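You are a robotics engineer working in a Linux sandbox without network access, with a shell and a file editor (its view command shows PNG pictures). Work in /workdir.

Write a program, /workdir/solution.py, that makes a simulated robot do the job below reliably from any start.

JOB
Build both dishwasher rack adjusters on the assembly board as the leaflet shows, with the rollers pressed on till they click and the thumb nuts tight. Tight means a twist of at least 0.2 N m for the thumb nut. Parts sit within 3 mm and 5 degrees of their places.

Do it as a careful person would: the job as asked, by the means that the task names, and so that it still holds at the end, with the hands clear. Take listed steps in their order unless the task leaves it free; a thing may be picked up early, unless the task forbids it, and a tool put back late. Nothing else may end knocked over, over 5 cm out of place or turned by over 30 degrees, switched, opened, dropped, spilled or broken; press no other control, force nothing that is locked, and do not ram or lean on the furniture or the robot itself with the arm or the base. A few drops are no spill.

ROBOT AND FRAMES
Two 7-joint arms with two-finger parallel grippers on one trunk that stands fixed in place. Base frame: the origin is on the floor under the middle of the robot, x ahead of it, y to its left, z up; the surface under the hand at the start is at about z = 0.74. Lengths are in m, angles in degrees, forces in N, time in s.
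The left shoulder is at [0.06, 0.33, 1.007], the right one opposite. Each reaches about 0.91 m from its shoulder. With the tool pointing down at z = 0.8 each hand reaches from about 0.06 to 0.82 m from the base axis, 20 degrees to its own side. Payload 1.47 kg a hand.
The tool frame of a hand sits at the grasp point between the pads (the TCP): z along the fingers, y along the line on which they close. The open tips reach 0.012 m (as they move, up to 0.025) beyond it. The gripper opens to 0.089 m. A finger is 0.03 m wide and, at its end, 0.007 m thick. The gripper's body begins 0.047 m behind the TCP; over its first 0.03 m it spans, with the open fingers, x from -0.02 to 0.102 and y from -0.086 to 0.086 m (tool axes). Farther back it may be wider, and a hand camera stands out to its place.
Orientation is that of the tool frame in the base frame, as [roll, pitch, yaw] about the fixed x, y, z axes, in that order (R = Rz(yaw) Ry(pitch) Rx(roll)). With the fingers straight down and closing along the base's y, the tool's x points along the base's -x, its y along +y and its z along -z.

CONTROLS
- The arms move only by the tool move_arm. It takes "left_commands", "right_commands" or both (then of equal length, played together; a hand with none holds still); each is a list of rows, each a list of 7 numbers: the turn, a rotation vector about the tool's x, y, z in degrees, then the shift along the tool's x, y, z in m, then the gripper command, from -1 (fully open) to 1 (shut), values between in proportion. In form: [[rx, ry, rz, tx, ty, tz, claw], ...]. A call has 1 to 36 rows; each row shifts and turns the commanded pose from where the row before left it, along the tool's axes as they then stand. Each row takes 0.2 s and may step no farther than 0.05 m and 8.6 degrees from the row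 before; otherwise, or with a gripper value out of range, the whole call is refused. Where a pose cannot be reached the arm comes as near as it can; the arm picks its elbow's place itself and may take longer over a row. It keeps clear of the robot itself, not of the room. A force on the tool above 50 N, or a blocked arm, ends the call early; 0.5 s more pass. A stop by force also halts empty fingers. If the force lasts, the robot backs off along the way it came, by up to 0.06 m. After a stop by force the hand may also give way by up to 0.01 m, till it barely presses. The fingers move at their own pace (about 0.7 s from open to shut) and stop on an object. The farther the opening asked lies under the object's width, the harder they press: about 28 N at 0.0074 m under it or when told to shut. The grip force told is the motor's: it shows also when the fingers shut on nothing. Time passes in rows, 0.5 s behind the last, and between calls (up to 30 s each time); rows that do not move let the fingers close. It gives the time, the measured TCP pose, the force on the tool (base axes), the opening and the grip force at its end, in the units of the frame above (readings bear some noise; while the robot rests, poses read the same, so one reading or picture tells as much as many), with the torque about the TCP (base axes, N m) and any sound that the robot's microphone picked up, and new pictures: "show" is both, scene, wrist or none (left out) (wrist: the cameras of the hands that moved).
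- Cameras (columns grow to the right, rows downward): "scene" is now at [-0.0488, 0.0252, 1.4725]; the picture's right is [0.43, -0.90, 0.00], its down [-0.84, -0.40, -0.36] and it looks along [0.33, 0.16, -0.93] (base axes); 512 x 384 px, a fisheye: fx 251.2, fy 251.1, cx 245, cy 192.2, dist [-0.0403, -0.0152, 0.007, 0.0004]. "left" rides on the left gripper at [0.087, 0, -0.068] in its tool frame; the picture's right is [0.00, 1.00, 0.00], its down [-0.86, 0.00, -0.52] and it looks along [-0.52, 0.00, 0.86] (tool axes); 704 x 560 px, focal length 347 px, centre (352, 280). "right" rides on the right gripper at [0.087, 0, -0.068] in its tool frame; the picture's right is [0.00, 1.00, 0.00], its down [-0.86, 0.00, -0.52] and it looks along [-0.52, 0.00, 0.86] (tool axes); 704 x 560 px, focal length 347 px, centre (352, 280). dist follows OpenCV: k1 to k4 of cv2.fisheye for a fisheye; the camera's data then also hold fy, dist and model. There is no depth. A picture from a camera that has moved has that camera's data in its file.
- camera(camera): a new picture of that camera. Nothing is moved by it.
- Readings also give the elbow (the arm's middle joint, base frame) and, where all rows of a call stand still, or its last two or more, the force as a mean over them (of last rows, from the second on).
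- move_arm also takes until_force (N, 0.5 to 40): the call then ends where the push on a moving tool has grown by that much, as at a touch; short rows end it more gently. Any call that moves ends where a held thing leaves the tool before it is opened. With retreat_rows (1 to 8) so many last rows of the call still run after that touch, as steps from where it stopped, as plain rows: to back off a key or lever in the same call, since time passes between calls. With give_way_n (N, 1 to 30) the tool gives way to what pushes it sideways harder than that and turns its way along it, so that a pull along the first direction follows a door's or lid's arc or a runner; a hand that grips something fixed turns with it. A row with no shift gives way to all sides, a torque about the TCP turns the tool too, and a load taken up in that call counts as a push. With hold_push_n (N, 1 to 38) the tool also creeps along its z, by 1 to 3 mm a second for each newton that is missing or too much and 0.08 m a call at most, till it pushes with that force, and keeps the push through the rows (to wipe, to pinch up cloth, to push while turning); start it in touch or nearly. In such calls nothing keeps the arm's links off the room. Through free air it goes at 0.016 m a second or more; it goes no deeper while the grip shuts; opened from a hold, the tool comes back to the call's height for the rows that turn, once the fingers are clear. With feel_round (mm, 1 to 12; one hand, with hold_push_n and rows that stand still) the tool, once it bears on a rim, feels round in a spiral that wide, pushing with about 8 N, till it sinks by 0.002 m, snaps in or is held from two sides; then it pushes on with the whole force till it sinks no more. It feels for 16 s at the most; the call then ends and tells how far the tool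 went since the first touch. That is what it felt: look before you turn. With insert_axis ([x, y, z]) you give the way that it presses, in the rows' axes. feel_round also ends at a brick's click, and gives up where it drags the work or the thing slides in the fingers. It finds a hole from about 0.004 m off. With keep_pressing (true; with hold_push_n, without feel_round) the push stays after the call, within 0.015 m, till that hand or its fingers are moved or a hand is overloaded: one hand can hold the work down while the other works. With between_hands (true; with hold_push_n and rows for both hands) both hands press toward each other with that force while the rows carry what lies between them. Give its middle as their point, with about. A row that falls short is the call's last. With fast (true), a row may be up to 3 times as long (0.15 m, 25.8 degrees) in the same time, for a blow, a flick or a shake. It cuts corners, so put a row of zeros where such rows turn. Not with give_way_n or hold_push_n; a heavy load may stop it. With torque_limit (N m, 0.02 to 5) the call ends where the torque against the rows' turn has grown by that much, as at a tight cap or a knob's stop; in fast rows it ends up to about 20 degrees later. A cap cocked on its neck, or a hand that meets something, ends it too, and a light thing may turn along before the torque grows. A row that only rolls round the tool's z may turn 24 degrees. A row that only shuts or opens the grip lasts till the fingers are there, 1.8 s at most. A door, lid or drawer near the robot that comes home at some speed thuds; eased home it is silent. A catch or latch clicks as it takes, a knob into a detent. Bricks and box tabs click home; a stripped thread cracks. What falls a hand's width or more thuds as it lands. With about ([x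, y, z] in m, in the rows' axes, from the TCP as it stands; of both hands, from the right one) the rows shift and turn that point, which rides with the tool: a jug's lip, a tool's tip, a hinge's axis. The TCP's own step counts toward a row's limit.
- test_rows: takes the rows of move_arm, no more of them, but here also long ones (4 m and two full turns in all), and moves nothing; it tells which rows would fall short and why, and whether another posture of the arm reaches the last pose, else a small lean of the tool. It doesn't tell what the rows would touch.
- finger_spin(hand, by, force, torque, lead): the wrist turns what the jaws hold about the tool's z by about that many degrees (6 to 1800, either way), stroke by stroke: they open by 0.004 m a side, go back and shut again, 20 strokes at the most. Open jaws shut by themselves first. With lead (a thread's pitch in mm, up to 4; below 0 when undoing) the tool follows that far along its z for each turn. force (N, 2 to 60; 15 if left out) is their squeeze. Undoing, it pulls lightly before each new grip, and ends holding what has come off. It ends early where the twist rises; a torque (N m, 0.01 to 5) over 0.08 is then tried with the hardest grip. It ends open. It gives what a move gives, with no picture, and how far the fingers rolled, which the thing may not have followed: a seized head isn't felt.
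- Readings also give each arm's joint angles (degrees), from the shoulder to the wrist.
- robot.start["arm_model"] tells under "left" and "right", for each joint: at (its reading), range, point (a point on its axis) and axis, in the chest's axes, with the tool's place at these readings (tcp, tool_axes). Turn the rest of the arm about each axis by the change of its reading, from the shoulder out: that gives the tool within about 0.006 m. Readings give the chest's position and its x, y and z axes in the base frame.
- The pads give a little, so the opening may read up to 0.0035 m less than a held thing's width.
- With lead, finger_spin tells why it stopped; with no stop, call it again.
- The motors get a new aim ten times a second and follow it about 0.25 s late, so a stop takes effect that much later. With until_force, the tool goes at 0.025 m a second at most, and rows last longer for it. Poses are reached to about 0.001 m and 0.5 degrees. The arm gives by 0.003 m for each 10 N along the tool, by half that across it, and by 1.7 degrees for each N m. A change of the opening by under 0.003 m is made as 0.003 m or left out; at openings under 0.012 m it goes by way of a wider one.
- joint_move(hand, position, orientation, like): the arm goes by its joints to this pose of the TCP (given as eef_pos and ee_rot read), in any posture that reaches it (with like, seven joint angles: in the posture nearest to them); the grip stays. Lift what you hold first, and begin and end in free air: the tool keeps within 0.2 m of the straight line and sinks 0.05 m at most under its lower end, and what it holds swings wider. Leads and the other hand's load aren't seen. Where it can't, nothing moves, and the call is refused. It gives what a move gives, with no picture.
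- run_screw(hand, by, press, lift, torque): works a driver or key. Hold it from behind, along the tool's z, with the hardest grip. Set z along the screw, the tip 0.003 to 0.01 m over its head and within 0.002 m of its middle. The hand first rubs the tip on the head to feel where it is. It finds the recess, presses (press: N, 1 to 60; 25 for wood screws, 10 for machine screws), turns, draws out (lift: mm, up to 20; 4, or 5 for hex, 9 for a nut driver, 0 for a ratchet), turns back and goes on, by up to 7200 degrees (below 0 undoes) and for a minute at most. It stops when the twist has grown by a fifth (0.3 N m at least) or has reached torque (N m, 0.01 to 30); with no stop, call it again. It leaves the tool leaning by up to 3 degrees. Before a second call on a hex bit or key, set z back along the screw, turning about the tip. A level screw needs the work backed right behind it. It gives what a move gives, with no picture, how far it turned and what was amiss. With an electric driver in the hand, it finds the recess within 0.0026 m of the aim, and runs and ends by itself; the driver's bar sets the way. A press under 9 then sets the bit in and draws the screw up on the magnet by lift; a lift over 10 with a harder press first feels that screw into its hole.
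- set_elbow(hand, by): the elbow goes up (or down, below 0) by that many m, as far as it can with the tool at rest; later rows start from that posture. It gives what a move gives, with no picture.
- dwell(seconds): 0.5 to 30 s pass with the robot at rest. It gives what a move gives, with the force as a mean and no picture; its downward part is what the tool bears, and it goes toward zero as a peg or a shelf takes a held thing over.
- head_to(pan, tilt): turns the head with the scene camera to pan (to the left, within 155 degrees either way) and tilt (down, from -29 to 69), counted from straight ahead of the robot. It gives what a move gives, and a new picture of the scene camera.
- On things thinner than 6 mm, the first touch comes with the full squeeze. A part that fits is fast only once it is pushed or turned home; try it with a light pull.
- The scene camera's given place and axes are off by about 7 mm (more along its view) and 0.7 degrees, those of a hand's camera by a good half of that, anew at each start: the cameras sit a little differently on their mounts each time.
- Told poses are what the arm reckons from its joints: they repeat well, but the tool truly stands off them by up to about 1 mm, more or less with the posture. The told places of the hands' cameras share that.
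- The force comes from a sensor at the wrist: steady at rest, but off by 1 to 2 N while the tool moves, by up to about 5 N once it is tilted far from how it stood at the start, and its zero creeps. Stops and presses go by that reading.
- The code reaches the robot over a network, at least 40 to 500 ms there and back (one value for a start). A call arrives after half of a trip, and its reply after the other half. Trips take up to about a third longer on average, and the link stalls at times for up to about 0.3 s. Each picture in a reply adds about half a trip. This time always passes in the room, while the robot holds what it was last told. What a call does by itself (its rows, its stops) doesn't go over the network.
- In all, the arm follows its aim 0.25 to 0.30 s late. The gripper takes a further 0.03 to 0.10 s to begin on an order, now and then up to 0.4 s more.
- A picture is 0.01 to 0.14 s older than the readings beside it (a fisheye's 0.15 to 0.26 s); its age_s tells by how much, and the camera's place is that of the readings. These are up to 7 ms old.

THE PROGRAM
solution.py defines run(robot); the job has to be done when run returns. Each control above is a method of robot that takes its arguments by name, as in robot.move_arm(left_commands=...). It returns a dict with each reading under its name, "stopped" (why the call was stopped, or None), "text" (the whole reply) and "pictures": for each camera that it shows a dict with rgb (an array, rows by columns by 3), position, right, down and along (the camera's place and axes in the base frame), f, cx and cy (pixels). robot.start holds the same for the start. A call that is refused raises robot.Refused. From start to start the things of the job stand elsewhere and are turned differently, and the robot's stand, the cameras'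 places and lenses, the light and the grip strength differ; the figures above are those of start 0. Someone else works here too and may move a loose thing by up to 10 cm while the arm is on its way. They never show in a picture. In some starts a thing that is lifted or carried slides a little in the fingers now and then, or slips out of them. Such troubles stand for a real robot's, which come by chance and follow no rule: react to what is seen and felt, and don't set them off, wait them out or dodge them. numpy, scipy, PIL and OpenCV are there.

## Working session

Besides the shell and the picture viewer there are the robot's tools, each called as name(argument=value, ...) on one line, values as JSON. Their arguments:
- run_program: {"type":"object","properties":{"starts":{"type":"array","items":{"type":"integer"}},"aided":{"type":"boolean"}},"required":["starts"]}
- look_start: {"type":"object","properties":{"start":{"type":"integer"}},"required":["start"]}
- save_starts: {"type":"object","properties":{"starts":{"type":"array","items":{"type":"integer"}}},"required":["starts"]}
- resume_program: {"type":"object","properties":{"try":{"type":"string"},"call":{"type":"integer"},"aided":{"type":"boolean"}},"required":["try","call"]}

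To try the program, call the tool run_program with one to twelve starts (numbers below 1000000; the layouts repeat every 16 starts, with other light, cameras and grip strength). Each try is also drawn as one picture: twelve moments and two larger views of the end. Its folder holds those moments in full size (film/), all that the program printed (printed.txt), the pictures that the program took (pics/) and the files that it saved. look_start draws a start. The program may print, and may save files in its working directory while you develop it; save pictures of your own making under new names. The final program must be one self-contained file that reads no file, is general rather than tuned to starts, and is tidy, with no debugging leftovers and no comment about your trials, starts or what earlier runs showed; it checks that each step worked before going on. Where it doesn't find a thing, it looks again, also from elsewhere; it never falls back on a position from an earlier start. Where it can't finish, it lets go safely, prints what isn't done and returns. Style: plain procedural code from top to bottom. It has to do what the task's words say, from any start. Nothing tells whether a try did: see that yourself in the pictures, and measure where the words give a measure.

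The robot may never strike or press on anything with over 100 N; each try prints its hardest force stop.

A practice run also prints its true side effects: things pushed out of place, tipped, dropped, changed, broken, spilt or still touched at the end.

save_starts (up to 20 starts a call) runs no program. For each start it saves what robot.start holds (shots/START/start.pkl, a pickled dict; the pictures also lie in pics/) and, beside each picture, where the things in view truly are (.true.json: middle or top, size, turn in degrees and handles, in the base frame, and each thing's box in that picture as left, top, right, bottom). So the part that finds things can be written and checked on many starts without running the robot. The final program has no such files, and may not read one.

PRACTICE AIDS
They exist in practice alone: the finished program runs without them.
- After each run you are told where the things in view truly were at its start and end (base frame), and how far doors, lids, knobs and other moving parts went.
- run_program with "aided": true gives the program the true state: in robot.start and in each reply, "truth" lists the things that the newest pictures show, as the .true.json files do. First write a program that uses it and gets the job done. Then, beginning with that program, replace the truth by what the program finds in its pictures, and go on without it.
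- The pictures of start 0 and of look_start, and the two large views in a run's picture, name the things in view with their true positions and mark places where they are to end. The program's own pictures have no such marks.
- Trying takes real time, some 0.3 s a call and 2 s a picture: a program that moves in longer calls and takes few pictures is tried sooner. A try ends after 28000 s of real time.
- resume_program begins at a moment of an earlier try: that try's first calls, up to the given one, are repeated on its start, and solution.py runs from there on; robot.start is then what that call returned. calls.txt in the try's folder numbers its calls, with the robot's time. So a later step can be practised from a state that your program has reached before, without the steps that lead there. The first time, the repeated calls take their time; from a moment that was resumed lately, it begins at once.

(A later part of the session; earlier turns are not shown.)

```bash
cd /workdir/dev; cat e_setup.py f_grasp.py
```

```text
# ---------------------------------------------------------------- the board, the trays and the loose parts

BOARD_THICKNESS = 0.020
TRAY_FLOOR = 0.004
SAFE = 0.87


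def find_slab(views, kind, z, y_range):
    """The best place for the board or a tray on a map of the desk, and how well it fits (0 to 1)."""
    cell, half = 0.003, SHAPES[kind]["corners"].max(0)[:2]
    xs, ys = np.arange(0.3, 1.1, cell), np.arange(-0.9, 0.9, cell)
    grid = np.stack([*np.meshgrid(xs, ys, indexing="ij"), np.full((len(xs), len(ys)), z)], -1)
    votes = np.zeros(grid.shape[:2], np.float32)
    for view in views:
        seen = 1.0 - finger_mask(view, 12)
        seen[[0, -1]] = seen[:, [0, -1]] = 0
        votes += sample(((colour_mask(view, COLOURS[kind]) * 2.0 - 1) * seen).astype(np.float32), project(view, grid))
    votes = np.clip(votes, -1, 1)
    span = np.arange(-0.24, 0.2401, cell)
    across = np.stack(np.meshgrid(span, span, indexing="ij"), -1)
    best = (-1.0, None)
    for yaw in range(-30, 31, 2):
        outside = (np.abs(across @ flat(0, 0, 0, yaw)[:2, :2]) - half).max(-1)
        pattern = np.select([outside < -0.02, outside < 0, outside < 0.015], [0.3, 1.0, -1.0]).astype(np.float32)
        score = cv2.filter2D(votes, -1, pattern / np.abs(pattern).sum(), borderType=cv2.BORDER_CONSTANT)
        score[:, (ys < y_range[0]) | (ys > y_range[1])] = -1
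        row, column = np.unravel_index(score.argmax(), score.shape)
        if score[row, column] > best[0]:
            best = (score[row, column], flat(xs[row], ys[column], z, yaw))
    return best[1], best[0]


def look_at(robot, hand, target, distance, yaw=0.0, tilt=20.0):
    travel(robot, hand, viewpoint(hand, target, distance, yaw, tilt), SAFE, OPEN)
    return look(robot, hand)


def find_board(robot):
    """Looks from more and more places till the board stands out."""
    views = []
    for y in (0.17, 0.0, 0.4):
        for hand in HANDS:
            views.append(look_at(robot, hand, (0.68, y * SIDE[hand], WORLD["desk"]), 0.34))
            travel(robot, hand, rest_pose(hand), SAFE)
        board, score = find_slab(views, "board", WORLD["desk"] + BOARD_THICKNESS, (-0.5, 0.5))
        trace("board", board[:3, 3], yaw_of(board), score)
        if score > 0.55:
            return board
    raise RuntimeError("the assembly board is not to be seen")


def calibrate(robot, hand, board):
    """Finds how the hand's camera truly sits, and the board as this arm reckons it, from the printed outlines."""
    arm, shape = ARMS[hand], SHAPES["board"]
    target = carry(board, (-0.01, 0.07 * SIDE[hand], 0))
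    for distance in (0.19, 0.23, 0.17):
        matches = []
        for yaw, tilt in ((75, 5), (0, 38), (0, 0), (-75, 5), (-20, 22)):
            view = look_at(robot, hand, target, distance, yaw * SIDE[hand], tilt)
            guesses = [shifted(board, depth * view["camera"][:3, 2]) for depth in (-0.012, 0, 0.012)]
            guesses = [fit(view, shape, guess, (6, 6, 6, 0.4, 0.4, 2), reach=16)[0] for guess in guesses]
            pose, support = max((fit(view, shape, guess, (3, 3, 3, 0.5, 0.5, 1)) for guess in guesses),
                                key=lambda result: result[1])
            trace("calibration view", hand, support, pose[:3, 3], turn_of(pose), arm["joints"])
            if support > 0.55:
                matches.append((view, *match_edges(view, shape, pose, (), 1.5)))
        if len(matches) < 4:
            continue

        def unpack(values):
            return frame(values[:3] * MM, values[3:6]), board @ flat(*values[6:9] * MM, values[9])

        def misfit(values):
            correction, pose = unpack(values)
            errors = [values[:6] / ([10] * 3 + [1] * 3), values[10:]]
            for (view, points, found, normals, weight), slop in zip(matches, values[10:].reshape(-1, 6)):
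                camera = view["told"] @ frame(slop[:3] * 0.15 * MM, slop[3:] * 0.03) @ correction
                error = ((project(dict(view, camera=camera), carry(pose, points)) - found) * normals).sum(1)
                errors.append(np.arcsinh(error * weight * 2) / 2)
            return np.concatenate(errors)

        result = least_squares(misfit, np.zeros(10 + 6 * len(matches)), x_scale="jac")
        trace("calibration", hand, result.x[:10], np.abs(result.x[10:]).max(), np.median(np.abs(result.fun)))
        if np.median(np.abs(result.fun)) < 0.55:
            arm["correction"], arm["board"] = unpack(result.x)
            WORLD["desk"] = arm["board"][2, 3] - BOARD_THICKNESS
            return
    raise RuntimeError("the %s camera can't make out the board's outlines" % hand)


def find_tray(robot, hand):
    """Finds the tray on this hand's side of the board."""
    arm, views = ARMS[hand], []
    y = arm["board"][1, 3]
    for x, aside in ((0.0, 0.31), (-0.1, 0.25), (0.0, 0.45)):
        views.append(look_at(robot, hand, carry(arm["board"], (x, aside * SIDE[hand], 0)), 0.29, tilt=20))
        tray, score = find_slab(views, "tray", WORLD["desk"] + TRAY_FLOOR, sorted((y, y + SIDE[hand])))
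        patch = cv2.GaussianBlur(colour_mask(views[-1], COLOURS["tray"]) * np.float32(255), (0, 0), 1.0)
        tray, support = fit(dict(views[-1], smooth=np.dstack([patch] * 3)), SHAPES["tray outline"], tray,
                            (6, 6, 0.01, 0.01, 0.01, 3), reach=14)
        trace("tray", hand, tray[:3, 3], yaw_of(tray), score, support)
        if score > 0.3 and support > 0.45:
            arm["tray"] = tray
            return
    raise RuntimeError("the %s tray is not to be seen" % hand)


def over(kind, pose, point, margin=0.0):
    """Whether the point lies over the board or tray at this pose."""
    return np.all(np.abs(carry(inverse(pose), point)[:2]) < SHAPES[kind]["corners"].max(0)[:2] + margin)


def tray_level(hand):
    tray = ARMS[hand]["tray"]
    return lambda point: tray[2, 3] if over("tray", tray, point, 0.015) else None


def shapes_of(parts):
    return [(SHAPES[kind], pose) for kind, pose in parts]


def note_parts(view, parts, level, kinds=KINDS):
    """The list of loose parts, brought up to date by what the picture shows."""
    kept = []
    for kind, pose in parts:
        others = shapes_of(part for part in parts if part[1] is not pose)
        if shown_share(view, SHAPES[kind], pose, others) > 0.75:
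            spread = (2, 2, 0.1, 0.05, 0.05, 0.01 if kind in ROUND else 2)
            seen, support = fit(view, SHAPES[kind], pose, spread, others)
            if support < 0.4:
                continue
            pose = shifted(seen, UP * (pose[2, 3] - seen[2, 3]))
        kept.append((kind, pose))
    for kind in kinds:
        for pose in spot(view, kind, level, shapes_of(kept)):
            if all(depth_outside(shape, carry(inverse(place), carry(pose, [UP * 0.002])))[0] > 0.002
                   for shape, place in shapes_of(kept)):
                kept.append((kind, shifted(pose, UP * (level(pose[:3, 3]) or pose[2, 3]) - UP * pose[2, 3])))
    return kept


def survey(robot, hand):
    """Looks the tray over, from further sides while a part that is still needed is missing."""
    arm = ARMS[hand]
    arm["loose"] = []
    for number, (x, y, yaw) in enumerate(((0.07, 0, 0), (-0.10, 0, 0), (-0.01, 0, 0), (0.09, 0.06, 50),
                                          (-0.09, 0.06, 50), (-0.09, -0.06, -50), (0.09, -0.06, -50))):
        view = look_at(robot, hand, carry(arm["tray"], (x, y, 0)), 0.22, yaw, 22 if x > 0 else 10)
        arm["loose"] = note_parts(view, arm["loose"], tray_level(hand), [k for k in KINDS if k in arm["needed"]])
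        kinds = [kind for kind, _ in arm["loose"]]
        if number > 0 and all(kinds.count(kind) >= arm["needed"].count(kind) for kind in KINDS):
            break
    trace("survey", hand, number, [(k, *np.round(p[:2, 3], 4).tolist(), round(yaw_of(p))) for k, p in arm["loose"]])


# ---------------------------------------------------------------- taking a part

# Where the pads hold each kind (mm): the point between them, the width there, the heights at which the fingers may
# end, the height over its seat at which the part is let go, and the height at which it meets its pin or channel.
GRIPS = {
    "carrier": {"at": (8, 0), "width": 56, "lows": (0.9,), "drop": 0, "entry": 10},
    "roller": {"at": (0, 0), "width": 30.2, "lows": (1, 9), "drop": 0, "entry": 12},
    "slider": {"at": (0, -2.3), "width": 18.4, "lows": (7.2,), "drop": 0, "entry": 6},
    "pawl": {"at": (0, 0), "width": 14, "lows": (8.5,), "drop": 6.5, "entry": 14},
    "spring": {"at": (0, 0), "width": 11.6, "lows": (2, 6), "drop": 0, "entry": 18},
    "button": {"at": (0, 0), "width": 15.2, "lows": (5, 9), "drop": 0, "entry": 7},
    "cover": {"at": (-2, 15), "width": 11.6, "lows": (5.5,), "drop": 0, "entry": 16},
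    "nut": {"at": (0, 0), "width": 25.8, "lows": (14.5,), "drop": 0, "entry": 12},
}


def standing(hand):
    """The board and all that has been built on it, as (kind, pose)."""
    parts = [("board", ARMS[hand]["board"])]
    for arm in ARMS.values():
        parts += [(kind, arm["station"] @ seat) for kind, seat in arm["built"]]
    return parts


def columns(parts, near):
    """The solids of these parts that lie near a point, each drawn down to the desk, as one shape."""
    planes = [np.array([[0, 0, 1, 1 - WORLD["desk"]]])]
    for shape, pose in shapes_of(parts):
        for solid in shape["solids"]:
            corners = carry(pose, solid["corners"])
            gap = np.maximum(corners.min(0) - near, near - corners.max(0))[:2]
            if gap.max() < 0.06 and corners[:, 2].max() > near[2] + 0.2 * MM:
                hull = ConvexHull(np.vstack([corners, corners * (1, 1, 0)]))
                planes.append(np.unique(hull.equations.round(6), axis=0))
    return {"planes": np.vstack(planes), "first": np.cumsum([0] + [len(p) for p in planes[:-1]])}


def finger_points(opening):
    x, back, out, side = (grid.ravel() for grid in np.meshgrid(
        np.linspace(-15.5, 15.5, 11), (0, 3, 7, 12, 19, 28, 37, 48), (0, 0.5, 1), (-1, 1)))
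    thickness = np.interp(back, (0, 36, 37, 48), (7.5, 12.2, 20, 28))
    points = np.stack([x * MM, side * (opening / 2 + out * thickness * MM), tip_depth(opening) - back * MM], 1)
    return points[(back == 0) | (out == 1) | (np.abs(x) > 15)]


def clearance(shape, tool, opening):
    return depth_outside(shape, carry(tool, finger_points(opening))).min()


def pinch_pose(point, width, yaw, tilt):
    """The tool pose at which the pads close on the vertical through this point, their lowest corner at its height."""
    lead = np.clip(0.0025 / np.tan(np.radians(abs(tilt)) + 1e-6), 0.005, 0.0155)
    pose = tool_pose((0, 0, 0), yaw, tilt)
    corner = carry(pose, (-0.0155 * np.sign(tilt + 0.1), 0, tip_depth(width)))
    return shifted(pose, point - corner - carry(flat(0, 0, 0, yaw), (lead * np.sign(tilt + 0.1), 0, 0)))


def rate_stance(hand, kind, part, around, low, tilt, yaw, gaps):
    """The cost of the fingers standing at this part, the tool's pose, and the best opening that frees the part."""
    grip = GRIPS[kind]
    width = grip["width"] * MM
    tool = pinch_pose(carry(part, np.array([*grip["at"], low]) * MM), width, yaw, tilt)
    spare = min(spare_reach(hand, raised(tool, height)) for height in (0, 0.04))
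    if spare < 0.004 or abs(yaw) > 135:
        return np.inf, tool, width
    shut = clearance(around, tool, width)
    room, opening = max((min(shut, clearance(around, tool, width + 2 * gap), gap + 0.0015), width + 2 * gap)
                        for gap in np.array(gaps) * MM)
    cost = (yaw / 100) ** 2 + max(0, 3.5 - room / MM) ** 2 / 4 + max(0, 1 - spare / 0.02) + 5 * (room < 0)
    return cost, tool, opening


def plan_grasp(hand, kind, part, seat):
    """The best way to hold this part so that the arm reaches it and its seat and the fingers have room at both."""
    arm, grip = ARMS[hand], GRIPS[kind]
    things = standing(hand) + [("tray", arm["tray"])] + [other for other in arm["loose"] if other[1] is not part]
    release = raised(seat, grip["drop"] * MM)
    ends = [(part, columns(things, part[:3, 3]), (2, 3.5, 5)), (release, columns(things, seat[:3, 3]), (2, 3))]
    best = {"cost": np.inf}
    for low, tilt in itertools.product(grip["lows"], (10, 15, 5, 20, 0, 25, 30, 35)):
        cost = abs(tilt - (0 if kind == "nut" else 10)) / 12 + grip["lows"].index(low)
        if cost >= best["cost"]:
            continue
        yaws = [range(-90, 91, 10) if kind in ROUND else [yaw_of(pose)] for pose, _, _ in ends]
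        pick, place = (min((rate_stance(hand, kind, pose, around, low, tilt, yaw, gaps) for yaw in choices),
                           key=lambda rated: rated[0]) for (pose, around, gaps), choices in zip(ends, yaws))
        if cost + pick[0] + place[0] < best["cost"]:
            best = {"cost": cost + pick[0] + place[0], "pick": pick[1], "open": pick[2], "place": place[1],
                    "free": place[2], "part": part, "low": low, "tilt": tilt}
    trace("plan", kind, best["cost"], best.get("low"), best.get("tilt"), *([yaw_of_tool(best["pick"]), yaw_of_tool(best["place"]), best["open"], best["free"]] if "pick" in best else []))
    return best


def yaw_of_tool(tool):
    return np.degrees(np.arctan2(tool[0, 1], -tool[1, 1]))


def lower(robot, hand, goal, force=3.0, step=0.0012):
    """Goes down to the goal unless something is in the way; returns the height that is left."""
    reply = move(robot, hand, [goal], step=step, until_force=force)
    trace("lower", reply["stopped"], (ARMS[hand]["pose"][:3, 3] - goal[:3, 3]) / MM, ARMS[hand]["force"], sounds(reply))
    return ARMS[hand]["pose"][2, 3] - goal[2, 3]


def holds(hand, kind):
    return -0.004 < ARMS[hand]["opening"] - GRIPS[kind]["width"] * MM < 0.002


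def fetch(robot, hand, kind, seat):
    """Picks up a part of this kind for this seat; returns the plan with the part's pose in the hand, or None."""
    arm = ARMS[hand]
    for _ in range(6):
        if not any(other == kind for other, _ in arm["loose"]):
            survey(robot, hand)
        plans = [plan_grasp(hand, kind, pose, seat) for other, pose in arm["loose"] if other == kind]
        plan = min(plans, key=lambda plan: plan["cost"], default={"cost": np.inf})
        if plan["cost"] == np.inf:
            return None
        hover = raised(plan["pick"], 0.035)
        travel(robot, hand, hover, SAFE, min(OPEN, plan["open"] + 0.03))
        before = len(arm["loose"])
        arm["loose"] = note_parts(look(robot, hand), arm["loose"], tray_level(hand), ())
        if len(arm["loose"]) < before:
            survey(robot, hand)
            continue
        part = min((pose for other, pose in arm["loose"] if other == kind), key=lambda pose: apart(pose, plan["part"]))
        trace("seen", kind, (part[:3, 3] - plan["part"][:3, 3]) / MM, yaw_of(part) - yaw_of(plan["part"]))
        pick = part @ inverse(plan["part"]) @ plan["pick"]
        above = raised(pick, SHAPES[kind]["height"] - plan["low"] * MM + 0.003 if kind != "carrier" else 0.02)
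        move(robot, hand, [above], opening=plan["open"], still=2)
        steer(robot, hand, above, 0.5 * MM)
        if lower(robot, hand, shifted(arm["aim"], pick[:3, 3] - above[:3, 3]), step=0.0015) > 0.0015:
            move(robot, hand, [hover])
            survey(robot, hand)
            continue
        steer(robot, hand, pick, 0.4 * MM, 2)
        set_opening(robot, hand, 0.0)
        trace("shut", kind, arm["opening"], arm["grip"], arm["force"], (arm["pose"][:3, 3] - pick[:3, 3]) / MM, arm["joints"])
        if holds(hand, kind):
            view = look(robot, hand)
            guess = shifted(part, view["tool"][:3, 1] * ((pick[:3, 3] - part[:3, 3]) @ view["tool"][:3, 1]) * 0)
            seen, support = fit(view, SHAPES[kind], guess, (1, 1, 0.1, 0.1, 0.1, 0.01 if kind in ROUND else 1.5))
            trace("gripped", support, (seen[:3, 3] - part[:3, 3]) / MM, turn_of(seen @ inverse(part)))
            plan["grip"] = inverse(view["tool"]) @ (seen if support > 0.5 else part)
            arm["loose"] = [other for other in arm["loose"] if other[1] is not part]
            move(robot, hand, [raised(arm["aim"], 0.015)], step=0.005)
            return plan
        set_opening(robot, hand, plan["open"])
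        move(robot, hand, [hover])
        survey(robot, hand)
    return None
```

```bash
cd /workdir/dev; cat g_place.py h_run.py trace.py all.py show.py x1.py
```

```text
# ---------------------------------------------------------------- putting a part in its place

def seat_at(x, y, z):
    return flat(x * MM, y * MM, z * MM)


SEATS = {"carrier": [seat_at(0, 0, 0)], "roller": [seat_at(*at, 6) for at in AXLES], "slider": [seat_at(-12, 15, 5)],
         "spring": [seat_at(*SPRING_POST, 5)], "pawl": [seat_at(*PAWL_PIN, 5)], "button": [seat_at(*SPRING_POST, 16)],
         "cover": [seat_at(-16.05, 0, 20)], "nut": [seat_at(*at, 24) for at in STUDS]}


def find_station(view, hand, extra=()):
    """Fits the carrier on the board, or else the board, to the picture; returns the station's pose and the support."""
    arm = ARMS[hand]
    others = shapes_of((kind, arm["station"] @ seat) for kind, seat in arm["built"] if kind != "carrier") + list(extra)
    if arm["built"]:
        return fit(view, SHAPES["carrier"], arm["station"], (0.7, 0.7, 0.3, 0.05, 0.05, 0.5), others, reach=4)
    others += shapes_of(standing(hand)[1:])
    board, support = fit(view, SHAPES["board"], arm["board"], (0.7, 0.7, 0.3, 0.05, 0.05, 0.2), others, reach=4)
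    return board @ seat_at(0, STATIONS[hand], 0), support


def line_up(robot, hand, kind, plan, seat, height):
    """Holds the part this high over its seat, as the pictures show them both; returns the tool's pose."""
    arm, shape = ARMS[hand], SHAPES[kind]
    for _ in range(1):
        view = look(robot, hand)
        guess = view["tool"] @ plan["grip"]
        held, support = fit(view, shape, guess, (0.5, 0.3, 0.5, 0.3, 1, 0.01 if kind in ROUND else 0.3), axes=view["tool"])
        station, backing = find_station(view, hand, [(shape, held)])
        trace("held", kind, support, (inverse(view["tool"]) @ held - plan["grip"])[:3, 3] / MM, turn_of(held), "station", backing,
              (station[:3, 3] - arm["station"][:3, 3]) / MM, turn_of(station))
        if support < 0.5:
            held = guess
        goal = raised((station if backing > 0.5 else arm["station"]) @ seat, height)
        turn = 0.0 if kind in ROUND else wrap(yaw_of(goal) - yaw_of(held))
        tool = shifted(turned(view["tool"], UP * turn, held[:3, 3]), goal[:3, 3] - held[:3, 3])
        trace("line up", (tool[:3, 3] - arm["pose"][:3, 3]) / MM, turn, steer(robot, hand, tool), (tool[:3, 3] - arm["pose"][:3, 3]) / MM, arm["joints"])
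    return tool


def install(robot, hand, kind, seat):
    arm, grip = ARMS[hand], GRIPS[kind]
    plan = fetch(robot, hand, kind, arm["station"] @ seat)
    if plan is None:
        raise RuntimeError("no %s for the %s adjuster is to be had" % (kind, hand))
    height = (grip["entry"] + 3) * MM
    travel(robot, hand, raised(plan["place"], height - grip["drop"] * MM), SAFE)
    trace("arrived", arm["opening"], arm["force"])
    tool = line_up(robot, hand, kind, plan, seat, height)
    depth = height - grip["drop"] * MM
    lower(robot, hand, raised(arm["aim"], -depth - (0.001 if grip["drop"] == 0 else 0)))
    rest(robot, hand, 2)
    trace("down", kind, (arm["pose"][:3, 3] - raised(tool, -depth)[:3, 3]) / MM, arm["force"], arm["moment"])
    checkpoint(robot, "down %s %s" % (hand, kind))
    if kind == "nut":
        raise RuntimeError("stop")
    if kind == "roller":
        for _ in range(10):
            reply = move(robot, hand, [raised(arm["aim"], -0.001)], still=2)
            trace("press", (arm["pose"][:3, 3] - raised(tool, -depth)[:3, 3]) / MM, arm["force"], sounds(reply))
            if arm["force"][2] > 30:
                break
        move(robot, hand, [raised(arm["aim"], 0.0003 * max(arm["force"][2] - 2, 0))], still=1)
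    look(robot, hand)
    set_opening(robot, hand, plan["free"])
    move(robot, hand, [raised(arm["aim"], 0.035)], step=0.01)
    set_opening(robot, hand, 0.06)
    view = look(robot, hand)
    others = shapes_of(standing(hand)[1:])
    seen, support = fit(view, SHAPES[kind], arm["station"] @ seat, (1, 1, 2, 1, 1, 0.01 if kind in ROUND else 2), others[1:] if kind != "carrier" else [])
    trace("placed", kind, support, (inverse(arm["station"] @ seat) @ seen)[:3, 3] / MM, turn_of(seen))
    if kind == "carrier":
        arm["station"] = flat(*seen[:2, 3], arm["station"][2, 3], yaw_of(seen))
    arm["built"].append((kind, seat))
    arm["needed"].remove(kind)


# ---------------------------------------------------------------- the job

def set_up(robot):
    WORLD["desk"] = 0.74
    for hand in HANDS:
        ARMS[hand] = {"claw": -1.0, "correction": np.eye(4), "built": [], "loose": [],
                      "needed": [kind for kind, seats in SEATS.items() for _ in seats]}
    take_readings(robot.start)
    for hand, arm in ARMS.items():
        arm["aim"] = arm["pose"]
        take_posture(robot, hand)
        rest(robot, hand, 4)
        arm["mount"] = inverse(arm["pose"]) @ told_camera(robot.camera(camera=hand)["pictures"][hand])
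        trace("mount", arm["mount"][:3, 3], turn_of(arm["mount"]))
    board = find_board(robot)
    for hand, arm in ARMS.items():
        calibrate(robot, hand, board)
        arm["station"] = arm["board"] @ seat_at(0, STATIONS[hand], 0)
        find_tray(robot, hand)
        survey(robot, hand)
        travel(robot, hand, rest_pose(hand), SAFE)


def steps():
    """The leaflet's steps in their order, as (hand, kind, seat)."""
    order = [(hand, kind) for kind in ("carrier", "roller") for hand in HANDS]
    order += [("left", kind) for kind in ("slider", "spring", "pawl", "button", "cover", "nut")]
    order += [("right", kind) for kind in ("slider", "pawl", "spring", "button", "cover", "nut")]
    return [(hand, kind, seat) for hand, kind in order for seat in SEATS[kind]]


def run(robot):
    set_up(robot)
    work(robot)


def work(robot):
    for hand, kind, seat in steps():
        if any(kind == other and np.allclose(seat, place) for other, place in ARMS[hand]["built"]):
            continue
        checkpoint(robot, "begin %s %s" % (hand, kind))
        for other in HANDS:
            if other != hand and apart(ARMS[other]["aim"], rest_pose(other)) > 0.01:
                travel(robot, other, rest_pose(other), SAFE)
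        install(robot, hand, kind, seat)


import pickle as _pk, base64 as _b64, traceback as _tb, sys as _sys
np.set_printoptions(precision=4, suppress=True, linewidth=250)
_look, _run = look, run
_N = {'pic': 0, 'time': 0.0, 'call': 0}
_LOG = open('trace.txt', 'w')
def _fmt(x):
    if isinstance(x, (float, np.floating)): return '%.4g' % x
    if isinstance(x, np.ndarray): return '[' + ' '.join(('%.4f' if np.abs(x).max() < 1.0 and np.abs(x).max() > 0.5 and abs(x[-1]) > 0.7 else '%.2f') % v for v in x.ravel()) + ']'
    return str(x)
def trace(*a):
    print('%.0fs c%d p%d' % (_N['time'], _N['call'], _N['pic']), *[_fmt(x) for x in a], file=_LOG, flush=True)
def sounds(reply):
    return [l for l in reply['text'].split('\n') if 'sound' in l.lower() or 'click' in l.lower() or 'thud' in l.lower()]
def checkpoint(robot, name):
    trace('=== ' + name)
    loc = {k: v for k, v in _sys._getframe(1).f_locals.items() if k not in ('robot', 'arm', 'view', 'reply')}
    _pk.dump((ARMS, WORLD, _N, loc), open('c%04d.pkl' % _N['call'], 'wb'))
def look(robot, hand, *a, **k):
    v = _look(robot, hand, *a, **k)
    _N['pic'] += 1
    d = {k: v[k] for k in ('f', 'centre', 'hand', 'told', 'camera', 'tool')}
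    d['opening'] = ARMS[hand]['opening']; d['time'] = _N['time']
    d['jpg'] = cv2.imencode('.jpg', v['rgb'][:, :, ::-1], [cv2.IMWRITE_JPEG_QUALITY, 95, cv2.IMWRITE_JPEG_SAMPLING_FACTOR, cv2.IMWRITE_JPEG_SAMPLING_FACTOR_444])[1]
    d['ARMS'] = ARMS; d['WORLD'] = WORLD
    _pk.dump(d, open('v%03d.pkl' % _N['pic'], 'wb'))
    return v
class _Proxy:
    def __init__(self, robot):
        self._r = robot; self.start = robot.start; self.Refused = robot.Refused; self._t = open('replies.txt', 'w')
    def __getattr__(self, name):
        def call(**k):
            _N['call'] += 1
            r = getattr(self._r, name)(**k)
            _N['time'] = r.get('time_s', _N['time'])
            print('## c%d' % _N['call'], name, {a: (len(b) if 'commands' in a else b) for a, b in k.items()}, '\n' + r['text'], file=self._t, flush=True)
            if name != 'camera' and (sounds(r) or (r.get('stopped') and 'until_force' not in k)): trace('!!', name, r.get('stopped'), sounds(r))
            return r
        return call
def run(robot):
    robot = _Proxy(robot)
    try:
        if _STATE:
            a, w, n, loc = _pk.loads(_b64.b64decode(_STATE))
            ARMS.update(a); WORLD.update(w); _N.update(n)
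            resumed(robot, loc)
        else:
            _run(robot)
    except Exception:
        trace(_tb.format_exc()); print(_tb.format_exc()[-600:])
def resumed(robot, loc):
    work(robot)
_STATE = None
for f in ('a_geom','b_fit','c_move','d_see','e_setup','f_grasp','g_place','dbg'): exec(open('/workdir/dev/'+f+'.py').read())
import time,sys
np.set_printoptions(precision=4, suppress=True, linewidth=250)
def trace(*a): print(*[round(float(x),4) if isinstance(x,(float,np.floating)) else x for x in a])
def use(run,i):
    v=lv(run,i); ARMS.update(v['ARMS']); WORLD.update(v['WORLD']); return v
exec(open('/workdir/dev/all.py').read())
# show.py run zoom n1 n2 ...
run,zoom=sys.argv[1],float(sys.argv[2]); ims=[]
for i in sys.argv[3:]:
    v=lv(run,int(i)); im=v['rgb'][:,:,::-1].copy()
    if zoom>1:
        c=project(v,carry(v['tool'],(0,0,0.032))); k=zoom*500/560
        im=cv2.warpAffine(im,np.array([[k,0,250-k*c[0]],[0,k,250-k*c[1]]]),(500,500),flags=cv2.INTER_CUBIC)
    else: im=cv2.resize(im,(587,467),interpolation=cv2.INTER_AREA)
    cv2.putText(im,i,(5,20),0,.7,(255,0,255),2); ims.append(im)
sheet(ims,min(3,len(ims)) if len(ims)!=4 else 2,'/tmp/s.png')
def resumed(robot, loc):
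    hand='left'; arm=ARMS[hand]; arm['offset']=np.zeros(3); z0=arm['pose'][2,3]
    for i in range(14):
        f=arm['force']
        r=move(robot,hand,[shifted(arm['aim'],(f[0]*0.25*MM,f[1]*0.25*MM,-0.0022))],still=2)
        trace('press',(arm['pose'][2,3]-z0)/MM,(arm['aim'][:3,3]-arm['pose'][:3,3])/MM,arm['force'],arm['moment'],turn_of(arm['pose']@inverse(arm['aim'])),sounds(r),r['stopped'])
        if sounds(r): trace([k for k in r if 'left' not in k and 'right' not in k]); look(robot,hand)
        if arm['force'][2]>36: break
    move(robot,hand,[shifted(arm['aim'],arm['pose'][:3,3]-arm['aim'][:3,3])],still=2,step=.005)
    trace('relaxed',(arm['pose'][2,3]-z0)/MM,arm['force'])
    look(robot,hand)
    for i in range(4):
        move(robot,hand,[raised(arm['aim'],.001)],still=2); trace('pull',(arm['pose'][2,3]-z0)/MM,arm['force'])
    move(robot,hand,[raised(arm['aim'],-.004)],still=2)
    set_opening(robot,hand,0.036); move(robot,hand,[raised(arm['aim'],.05)])
    rng=np.random.default_rng(0)
    for k in range(6):
        g=tool_pose((0.69+rng.normal()*.02,0.10+rng.normal()*.05,0.86),rng.normal()*20,10)
        travel(robot,hand,g,SAFE); trace('next',(arm['aim'][:3,3]-arm['pose'][:3,3])/MM); steer(robot,hand,g)
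        o=[]
        for d in (2,4,8):
            move(robot,hand,[raised(arm['aim'],-(2 if d<8 else 4)*MM)],step=.0008); o.append((arm['pose'][:3,3]-raised(g,-d*MM)[:3,3])/MM)
        trace('descent',*o)
```

```bash
cd /workdir; ls; ls runs; cat dev/dbg.py; ls start0/pics; ls shots | head -30; tail -30 runs/010_start0/trace.txt | cut -c1-220; grep -n "heard" -B3 -A3 runs/010_start0/replies.txt | head -60
```

```text
dev
pics
runs
shots
solution.py
start0
002_start0
003_start0
004_start0
005_start0
005_start1
005_start10
005_start14
005_start5
005_start7
006_start0
007_start0
008_start0
009_start0
010_start0
import pickle
def load(p): return pickle.load(open(p,'rb'))
def mkview(pic, opening=0.0887, mount=None):
    cam=np.eye(4); cam[:3,:3]=Rotation.from_matrix(np.stack([pic['right'],pic['down'],pic['along']],1)).as_matrix(); cam[:3,3]=pic['position']
    if mount is None:
        mount=np.eye(4); mount[:3,:3]=Rotation.from_matrix(np.array([[0,1,0],[-.8556,0,-.5177],[-.5177,0,.8556]]).T).as_matrix(); mount[:3,3]=[0.0875,0,-0.068]
        mount=mount@frame([0.0009,0.0019,0.00265],[-.17,.04,.1])
    return dict(camera=cam,f=pic['f'],centre=np.array([pic['cx'],pic['cy']]),rgb=pic['rgb'],smooth=cv2.GaussianBlur(pic['rgb'].astype(np.float32),(0,0),0.7),tool=cam@inverse(mount),fingers=fingers(opening))
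def overlay(view, items, others=(), size=500, margin=20, crop=True, hull=False):
    px=[visible_edges(view,s,p,others)[1] for s,p in items]
    allp=np.vstack(px) if px else np.zeros((0,2))
    if len(allp)==0 or not crop: c=view['centre'];h=352
    else:
        c=(allp.min(0)+allp.max(0))/2;h=(allp.max(0)-allp.min(0)).max()/2+margin
    k=size/2/h
    M=np.array([[k,0,size/2-k*c[0]],[0,k,size/2-k*c[1]]])
    im=cv2.warpAffine(view['rgb'][:,:,::-1],M,(size,size),flags=cv2.INTER_CUBIC)
    for j,P in enumerate(px):
        for p in P@M[:,:2].T+M[:,2]: cv2.circle(im,(int(p[0]*16),int(p[1]*16)),16,[(255,0,255),(0,255,0),(0,255,255),(255,255,0)][j%4],-1,cv2.LINE_AA,4)
    if hull:
        for s in view['fingers']['solids']:
            P=project(view,carry(view['tool'],s['corners']))@M[:,:2].T+M[:,2]
            cv2.polylines(im,[cv2.convexHull(P.astype(np.int32))],True,(0,0,255),1)
    return im
def sheet(ims,cols,path):
    ims=list(ims)+[np.zeros_like(ims[0])]*(-len(ims)%cols)
    cv2.imwrite(path,np.vstack([np.hstack(ims[i:i+cols]) for i in range(0,len(ims),cols)]))
def lv(run,i):
    import glob
    d=load(sorted(glob.glob(f'/workdir/runs/{run}*'),key=len)[0]+f'/v{i:03d}.pkl')
    d['rgb']=cv2.imdecode(d['jpg'],1)[:,:,::-1].copy(); d['smooth']=cv2.GaussianBlur(d['rgb'].astype(np.float32),(0,0),0.7); d['fingers']=fingers(d['opening']); d['hsv']=cv2.cvtColor(d['smooth']/255,cv2.COLOR_RGB2HSV)
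    return d
000_left.json
000_left.png
000_right.json
000_right.png
000_scene.json
000_scene.png
0
1
10
11
12
13
14
15
2
3
4
5
6
7
8
9
217s c147 p32 pull -1.8 [-0.2700 0.1300 -0.7200]
218s c148 p32 pull -0.9 [-0.4900 0.0400 -0.8600]
225s c152 p32 next [0.76 0.16 -0.20]
227s c153 p32   steer [0.41 0.59 0.20] [0.10 0.02 0.33] [0.46 0.56 0.20]
230s c154 p32   steer [0.51 -0.41 -0.40] [0.10 0.02 -0.17] [1.01 0.16 -0.20]
232s c155 p32   steer [-0.49 0.69 0.50] [-0.36 -0.19 -0.16] [0.49 0.87 0.26]
237s c158 p32 descent [0.49 0.11 0.00] [0.99 0.01 -0.50] [0.89 -0.09 -0.60]
238s c159 p32 next [0.36 0.28 -0.27]
241s c160 p32   steer [-0.40 -0.48 -0.10] [0.09 0.11 0.15] [0.12 0.36 0.15]
244s c161 p32   steer [0.70 -0.18 -0.20] [0.09 0.11 0.15] [0.79 0.20 -0.04]
246s c162 p32   steer [0.20 0.32 0.10] [-0.28 -0.14 -0.32] [0.96 0.48 0.07]
250s c165 p32 descent [0.20 -0.32 -0.10] [0.00 -0.42 -0.10] [0.20 -0.42 -0.40]
253s c166 p32 next [0.51 0.35 0.17]
255s c167 p32   steer [-1.02 0.35 0.30] [0.02 -0.31 0.14] [-0.05 0.84 0.41]
258s c168 p32   steer [0.28 0.05 0.00] [-0.17 0.15 0.09] [0.23 0.89 0.42]
262s c171 p32 descent [-0.48 1.25 0.10] [-0.78 0.55 0.30] [-0.48 0.75 0.00]
264s c172 p32 next [1.39 0.16 -0.14]
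267s c173 p32   steer [0.59 -0.36 -0.30] [-0.00 0.00 0.33] [0.80 0.56 0.10]
269s c174 p32   steer [0.29 0.04 -0.30] [-0.00 0.00 -0.17] [1.07 0.56 -0.21]
273s c177 p32 descent [0.71 0.76 0.00] [0.61 0.76 0.00] [0.61 0.76 -0.20]
276s c178 p32 next [0.84 0.14 -0.24]
278s c179 p32   steer [-0.70 -0.74 0.30] [0.04 0.09 -0.12] [0.34 -0.17 0.09]
281s c180 p32   steer [0.70 0.56 -0.10] [0.04 0.09 0.38] [1.00 0.37 -0.06]
283s c181 p32   steer [-0.40 -0.44 0.00] [0.04 0.09 -0.12] [0.63 -0.09 -0.09]
288s c184 p32 descent [0.30 0.34 -0.30] [0.60 0.34 -0.30] [0.90 0.44 -0.40]
290s c185 p32 next [0.49 0.33 0.31]
292s c186 p32   steer [-0.45 0.39 0.20] [-0.00 0.00 0.27] [0.20 0.26 0.12]
295s c187 p32   steer [0.25 0.29 -0.30] [0.00 -0.00 -0.23] [0.49 0.50 -0.16]
297s c188 p32   steer [0.0547 -0.1129 0.7000] [0.01 0.10 0.27] [0.57 0.38 0.58]
302s c191 p32 descent [0.05 0.11 -0.40] [-0.05 0.41 -0.10] [0.05 0.01 -0.20]
166-chest position: [-0.0007, -0.0001, 1.007]
167-chest axes: [[1.0, 0.0, 0.0004], [0.0, 1.0, 0.0], [-0.0004, 0.0, 1.0]]
168-head pan, tilt: [25.4, 68.8]
169:heard: snap
170-## c136 move_arm {'left_commands': 3} 
171-time_s: 204.3
172-left_eef_pos: [0.7405, 0.1451, 0.7931]
```

View /workdir/start0/pics/000_scene.png

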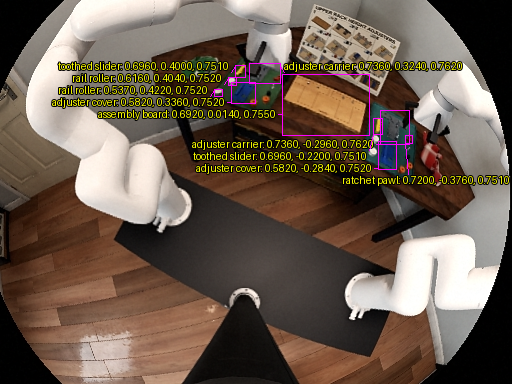

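```bash
cd /workdir; sed -n '/begin left slider/,$p' runs/008_start0/trace.txt | cut -c1-200 | head -120; ls runs/008_start0 | tr '\n' ' '; ls pics | head -50
```

```text
348s c257 p48 === begin left slider
352s c258 p48 plan slider 1.323 7.2 10 -0.1132 -0.4824 0.0284 0.0244
354s c260 p49 seen slider [-0.45 -0.17 0.00] -0.0175
359s c263 p49 lower None [-0.01 -0.24 -0.55] [-0.50 0.50 0.00] []
360s c264 p49 shut slider 0.0183 27.5 [-0.44 0.53 0.16] [0.24 0.15 -0.14] [-45.7, 52.9, 49.2, 93.6, -51.0, 46.7, 22.5]
360s c265 p50 gripped 0.9176 [-0.19 0.80 -0.00] [-0.00 0.00 -0.06]
365s c267 p50 arrived 0.0183 [-0.62 0.29 0.09]
365s c268 p51 held slider 0.9064 [-0.05 0.02 0.17] [0.17 -0.11 -0.56] station 0.8256 [-0.56 -0.06 0.24] [0.00 0.00 -0.65]
370s c273 p51 line up [-0.30 -0.60 0.00] -0.09631 False [0.20 0.90 -0.10] [-15.7, 52.7, 50.2, 87.2, -52.5, 53.8, 48.8]
372s c274 p51 lower stopped in row 7 (left hand): the force on the tool changed by as much as was asked; the commanded pose now lies on the row's line, as far along as the tool got [0.23 -0.58 7.43] [
373s c275 p51 down slider [0.00 -0.60 5.30] [-0.6500 0.1000 0.8000] [-0.03 -0.06 0.00]
373s c275 p51 === down left slider
376s c280 p53 placed slider 0.4977 [-0.73 0.13 1.14] [-0.16 0.26 -1.21]
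376s c280 p53 === begin left spring
376s c280 p53 plan spring 1.827 2 15 -1.816e-15 -90 0.0216 0.0156
381s c283 p54 seen spring [-0.31 -0.14 0.00] 4.485e-09
387s c287 p54 lower None [0.12 0.16 -0.41] [-0.70 0.40 0.10] []
390s c290 p54 shut spring 0.0119 28 [-0.71 0.36 0.10] [-0.22 -0.04 0.49] [-33.0, 46.7, 47.0, 104.8, -59.3, 37.7, 47.0]
390s c291 p55 gripped 0.7232 [-0.26 0.43 -0.00] [-0.00 0.00 0.00]
396s c293 p55 arrived 0.0119 [-0.68 -0.01 -0.24]
396s c294 p56 held spring 0.7946 [0.06 0.06 0.02] [0.23 0.29 -89.73] station 0.8634 [-0.55 0.48 0.47] [-0.00 -0.02 -0.55]
401s c299 p56 line up [-1.63 -0.23 1.99] 0 False [0.27 -0.03 -0.31] [-26.0, 65.4, 67.8, 84.5, -51.0, 61.7, -44.8]
406s c300 p56 lower stopped in row 19 (left hand): the force on the tool changed by as much as was asked; the commanded pose now lies on the row's line, as far along as the tool got [0.53 0.16 1.36] [
407s c301 p56 down spring [0.3300 0.0275 0.9067] [-0.78 -0.12 0.69] [0.04 -0.10 0.02]
407s c301 p56 === down left spring
410s c306 p58 placed spring 0.5037 [-0.88 -0.21 -0.29] [0.04 -0.15 -0.48]
410s c306 p58 === begin left pawl
410s c306 p58 plan pawl 1.59 8.5 10 -0.2724 -0.4824 0.024 0.02
416s c309 p59 seen pawl [-0.17 0.28 0.00] 0.1007
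419s c311 p59 lower None [0.52 0.18 -0.51] [-0.50 0.60 0.60] []
422s c314 p59 shut pawl 0.0139 27.8 [-0.58 0.29 0.40] [0.3191 0.1790 0.7886] [-23.9, 55.6, 44.5, 83.5, -49.2, 49.9, 34.7]
422s c315 p60 gripped 0.6978 [-0.39 0.44 -0.00] [-0.00 -0.00 0.68]
426s c317 p60 arrived 0.0139 [-0.41 0.36 0.05]
426s c318 p61 held pawl 0.708 [0.11 -0.12 0.09] [0.29 0.77 -0.19] station 0.4386 [-1.20 0.22 -0.02] [0.00 -0.00 -0.06]
428s c320 p61 line up [0.3520 -0.8315 0.8070] -0.2961 True [0.05 0.07 0.01] [-8.5, 55.6, 47.3, 77.0, -49.7, 58.1, 46.0]
430s c321 p61 lower stopped in row 6 (left hand): the force on the tool changed by as much as was asked; the commanded pose now lies on the row's line, as far along as the tool got [0.89 0.41 7.86] [-
431s c322 p61 down pawl [0.55 -0.27 7.79] [-0.80 0.61 0.60] [-0.08 -0.10 -0.01]
431s c322 p61 === down left pawl
434s c327 p63 placed pawl 0.3541 [0.15 1.11 -0.12] [-0.05 0.56 2.14]
434s c327 p63 === begin left button
434s c327 p63 plan button 0 5 10 -1.218e-15 -1.218e-15 0.0252 0.0192
438s c330 p64 seen button [0.28 -0.27 0.00] -1.587e-09
445s c335 p64 lower None [-1.53 -0.05 0.95] [-0.60 0.30 0.50] []
448s c338 p64 shut button 0.0148 28 [-0.51 0.35 0.68] [-0.25 0.01 -0.33] [-36.3, 40.7, 48.8, 113.3, -52.8, 38.3, 44.5]
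448s c339 p65 gripped 0.5529 [-0.04 0.32 -0.00] [-0.00 0.00 0.00]
453s c341 p65 arrived 0.0148 [-0.50 0.20 -0.08]
453s c342 p66 held button 0.5765 [-0.12 -0.04 0.05] [0.25 0.49 0.48] station 0.3002 [-0.79 -0.27 -0.15] [-0.00 -0.00 -0.31]
458s c347 p66 line up [1.08 0.03 0.41] 0 True [-0.02 -0.17 0.21] [-11.9, 48.2, 47.4, 90.3, -48.7, 53.3, 52.0]
459s c348 p66 lower stopped in row 5 (left hand): the force on the tool changed by as much as was asked; the commanded pose now lies on the row's line, as far along as the tool got [-1.29 -0.76 8.31] 
460s c349 p66 down button [0.22 0.47 6.69] [-0.70 0.26 0.41] [-0.02 -0.09 0.00]
460s c349 p66 === down left button
464s c354 p68 placed button 0.44 [-0.6861 -0.4530 0.9763] [0.05 -0.02 -0.48]
464s c354 p68 === begin left cover
464s c354 p68 plan cover 2.533e-05 5.5 10 -0.1434 -0.4824 0.0216 0.0176
468s c357 p69 seen cover [-0.25 -0.36 0.00] 0.186
475s c362 p69 lower None [-0.19 -0.29 -1.49] [-0.90 0.40 0.30] []
478s c365 p69 shut cover 0.0119 28.4 [-0.71 0.64 0.46] [0.44 0.47 0.24] [-52.2, 33.1, 48.7, 124.3, -48.1, 30.5, 31.2]
478s c366 p70 gripped 0.7687 [0.17 1.01 0.03] [-0.01 0.01 0.09]
483s c368 p70 arrived 0.0119 [-0.37 0.38 -0.64]
483s c369 p71 held cover 0.8221 [0.11 0.03 -0.23] [-0.09 0.26 -0.33] station 0.3775 [-1.26 -0.38 -0.03] [-0.00 0.00 -0.69]
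486s c372 p71 line up [1.06 -0.62 0.42] -0.1562 True [0.06 -0.12 -0.18] [-14.7, 47.9, 47.8, 88.6, -47.0, 54.1, 47.2]
488s c373 p71 lower stopped in row 6 (left hand): the force on the tool changed by as much as was asked; the commanded pose now lies on the row's line, as far along as the tool got [0.05 -0.26 16.49] 
488s c374 p71 down cover [0.24 -0.18 15.78] [-0.7600 0.7900 0.7300] [-0.09 -0.11 -0.01]
488s c374 p71 === down left cover
492s c379 p73 placed cover 0.3706 [-0.30 0.49 2.19] [0.04 0.48 0.69]
492s c379 p73 === begin left nut
492s c379 p73 plan nut 0.4662 14.5 5 -6.115e-16 10 0.0358 0.0298
492s c379 p73 plan nut 0.4662 14.5 5 -6.115e-16 10 0.0358 0.0298
496s c382 p74 seen nut [0.36 -0.31 0.00] -6.695e-09
502s c386 p74 lower None [-0.16 0.65 -0.68] [-0.50 0.50 0.10] []
503s c387 p74 shut nut 0.0261 28.3 [-0.50 0.58 0.27] [0.02 0.18 -0.24] [-38.1, 34.5, 50.8, 119.8, -44.4, 40.0, 41.4]
503s c388 p75 gripped 0.7709 [-0.05 0.61 -0.01] [-0.00 -0.00 -0.00]
507s c390 p75 arrived 0.0261 [-0.50 0.14 -0.28]
507s c391 p76 held nut 0.8045 [-0.22 0.03 0.33] [-0.11 -0.03 9.87] station 0.5709 [-1.46 0.16 0.04] [0.00 -0.00 0.18]
509s c392 p76 line up [-0.92 -0.51 0.61] 0 True [0.08 -0.21 0.31] [-1.2, 59.7, 44.4, 60.7, -43.1, 69.8, 49.5]
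510s c393 p76 lower stopped in row 7 (left hand): the force on the tool changed by as much as was asked; the commanded pose now lies on the row's line, as far along as the tool got [0.13 0.59 12.03] [
512s c394 p76 down nut [0.22 0.21 11.29] [-0.39 0.50 0.55] [-0.06 -0.08 0.00]
512s c394 p76 === down left nut
512s c394 p76 Traceback (most recent call last):
  File "solution.py", line 1079, in run
    resumed(robot, loc)
    ~~~~~~~^^^^^^^^^^^^
  File "solution.py", line 1085, in resumed
    work(robot)
    ~~~~^^^^^^^
  File "solution.py", line 1032, in work
    install(robot, hand, kind, seat)
    ~~~~~~~^^^^^^^^^^^^^^^^^^^^^^^^^
  File "solution.py", line 966, in install
    raise RuntimeError("stop")
RuntimeError: stop

c0079.pkl c0099.pkl c0104.pkl c0128.pkl c0144.pkl c0164.pkl c0180.pkl c0204.pkl c0220.pkl c0241.pkl c0257.pkl c0275.pkl c0280.pkl c0301.pkl c0306.pkl c0322.pkl c0327.pkl c0349.pkl c0354.pkl c0374.pkl c0379.pkl c0394.pkl calls.txt film film.png pics printed.txt replies.txt solution.py trace.txt v024.pkl v025.pkl v026.pkl v027.pkl v028.pkl v029.pkl v030.pkl v031.pkl v032.pkl v033.pkl v034.pkl v035.pkl v036.pkl v037.pkl v038.pkl v039.pkl v040.pkl v041.pkl v042.pkl v043.pkl v044.pkl v045.pkl v046.pkl v047.pkl v048.pkl v049.pkl v050.pkl v051.pkl v052.pkl v053.pkl v054.pkl v055.pkl v056.pkl v057.pkl v058.pkl v059.pkl v060.pkl v061.pkl v062.pkl v063.pkl v064.pkl v065.pkl v066.pkl v067.pkl v068.pkl v069.pkl v070.pkl v071.pkl v072.pkl v073.pkl v074.pkl v075.pkl v076.pkl all_left.png
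all_right.png
all_scene.png
leaf0.png
leaf1.png
leaf2.png
leaf3.png
leaf4.png
leaf5.png
m.png
m0.png
m1.png
m2.png
```

```bash
cd /workdir/dev; python show.py 008 1 51 53 56 61 66 76; cp /tmp/s.png /tmp/s1.png; python -c "
import cv2
for n in range(6): print(cv2.imread('/workdir/pics/leaf%d.png'%n).shape)"
```

```text
(1120, 1408, 3)
(1120, 1408, 3)
(1120, 1408, 3)
(1120, 1408, 3)
(1120, 1408, 3)
(1120, 1408, 3)
```

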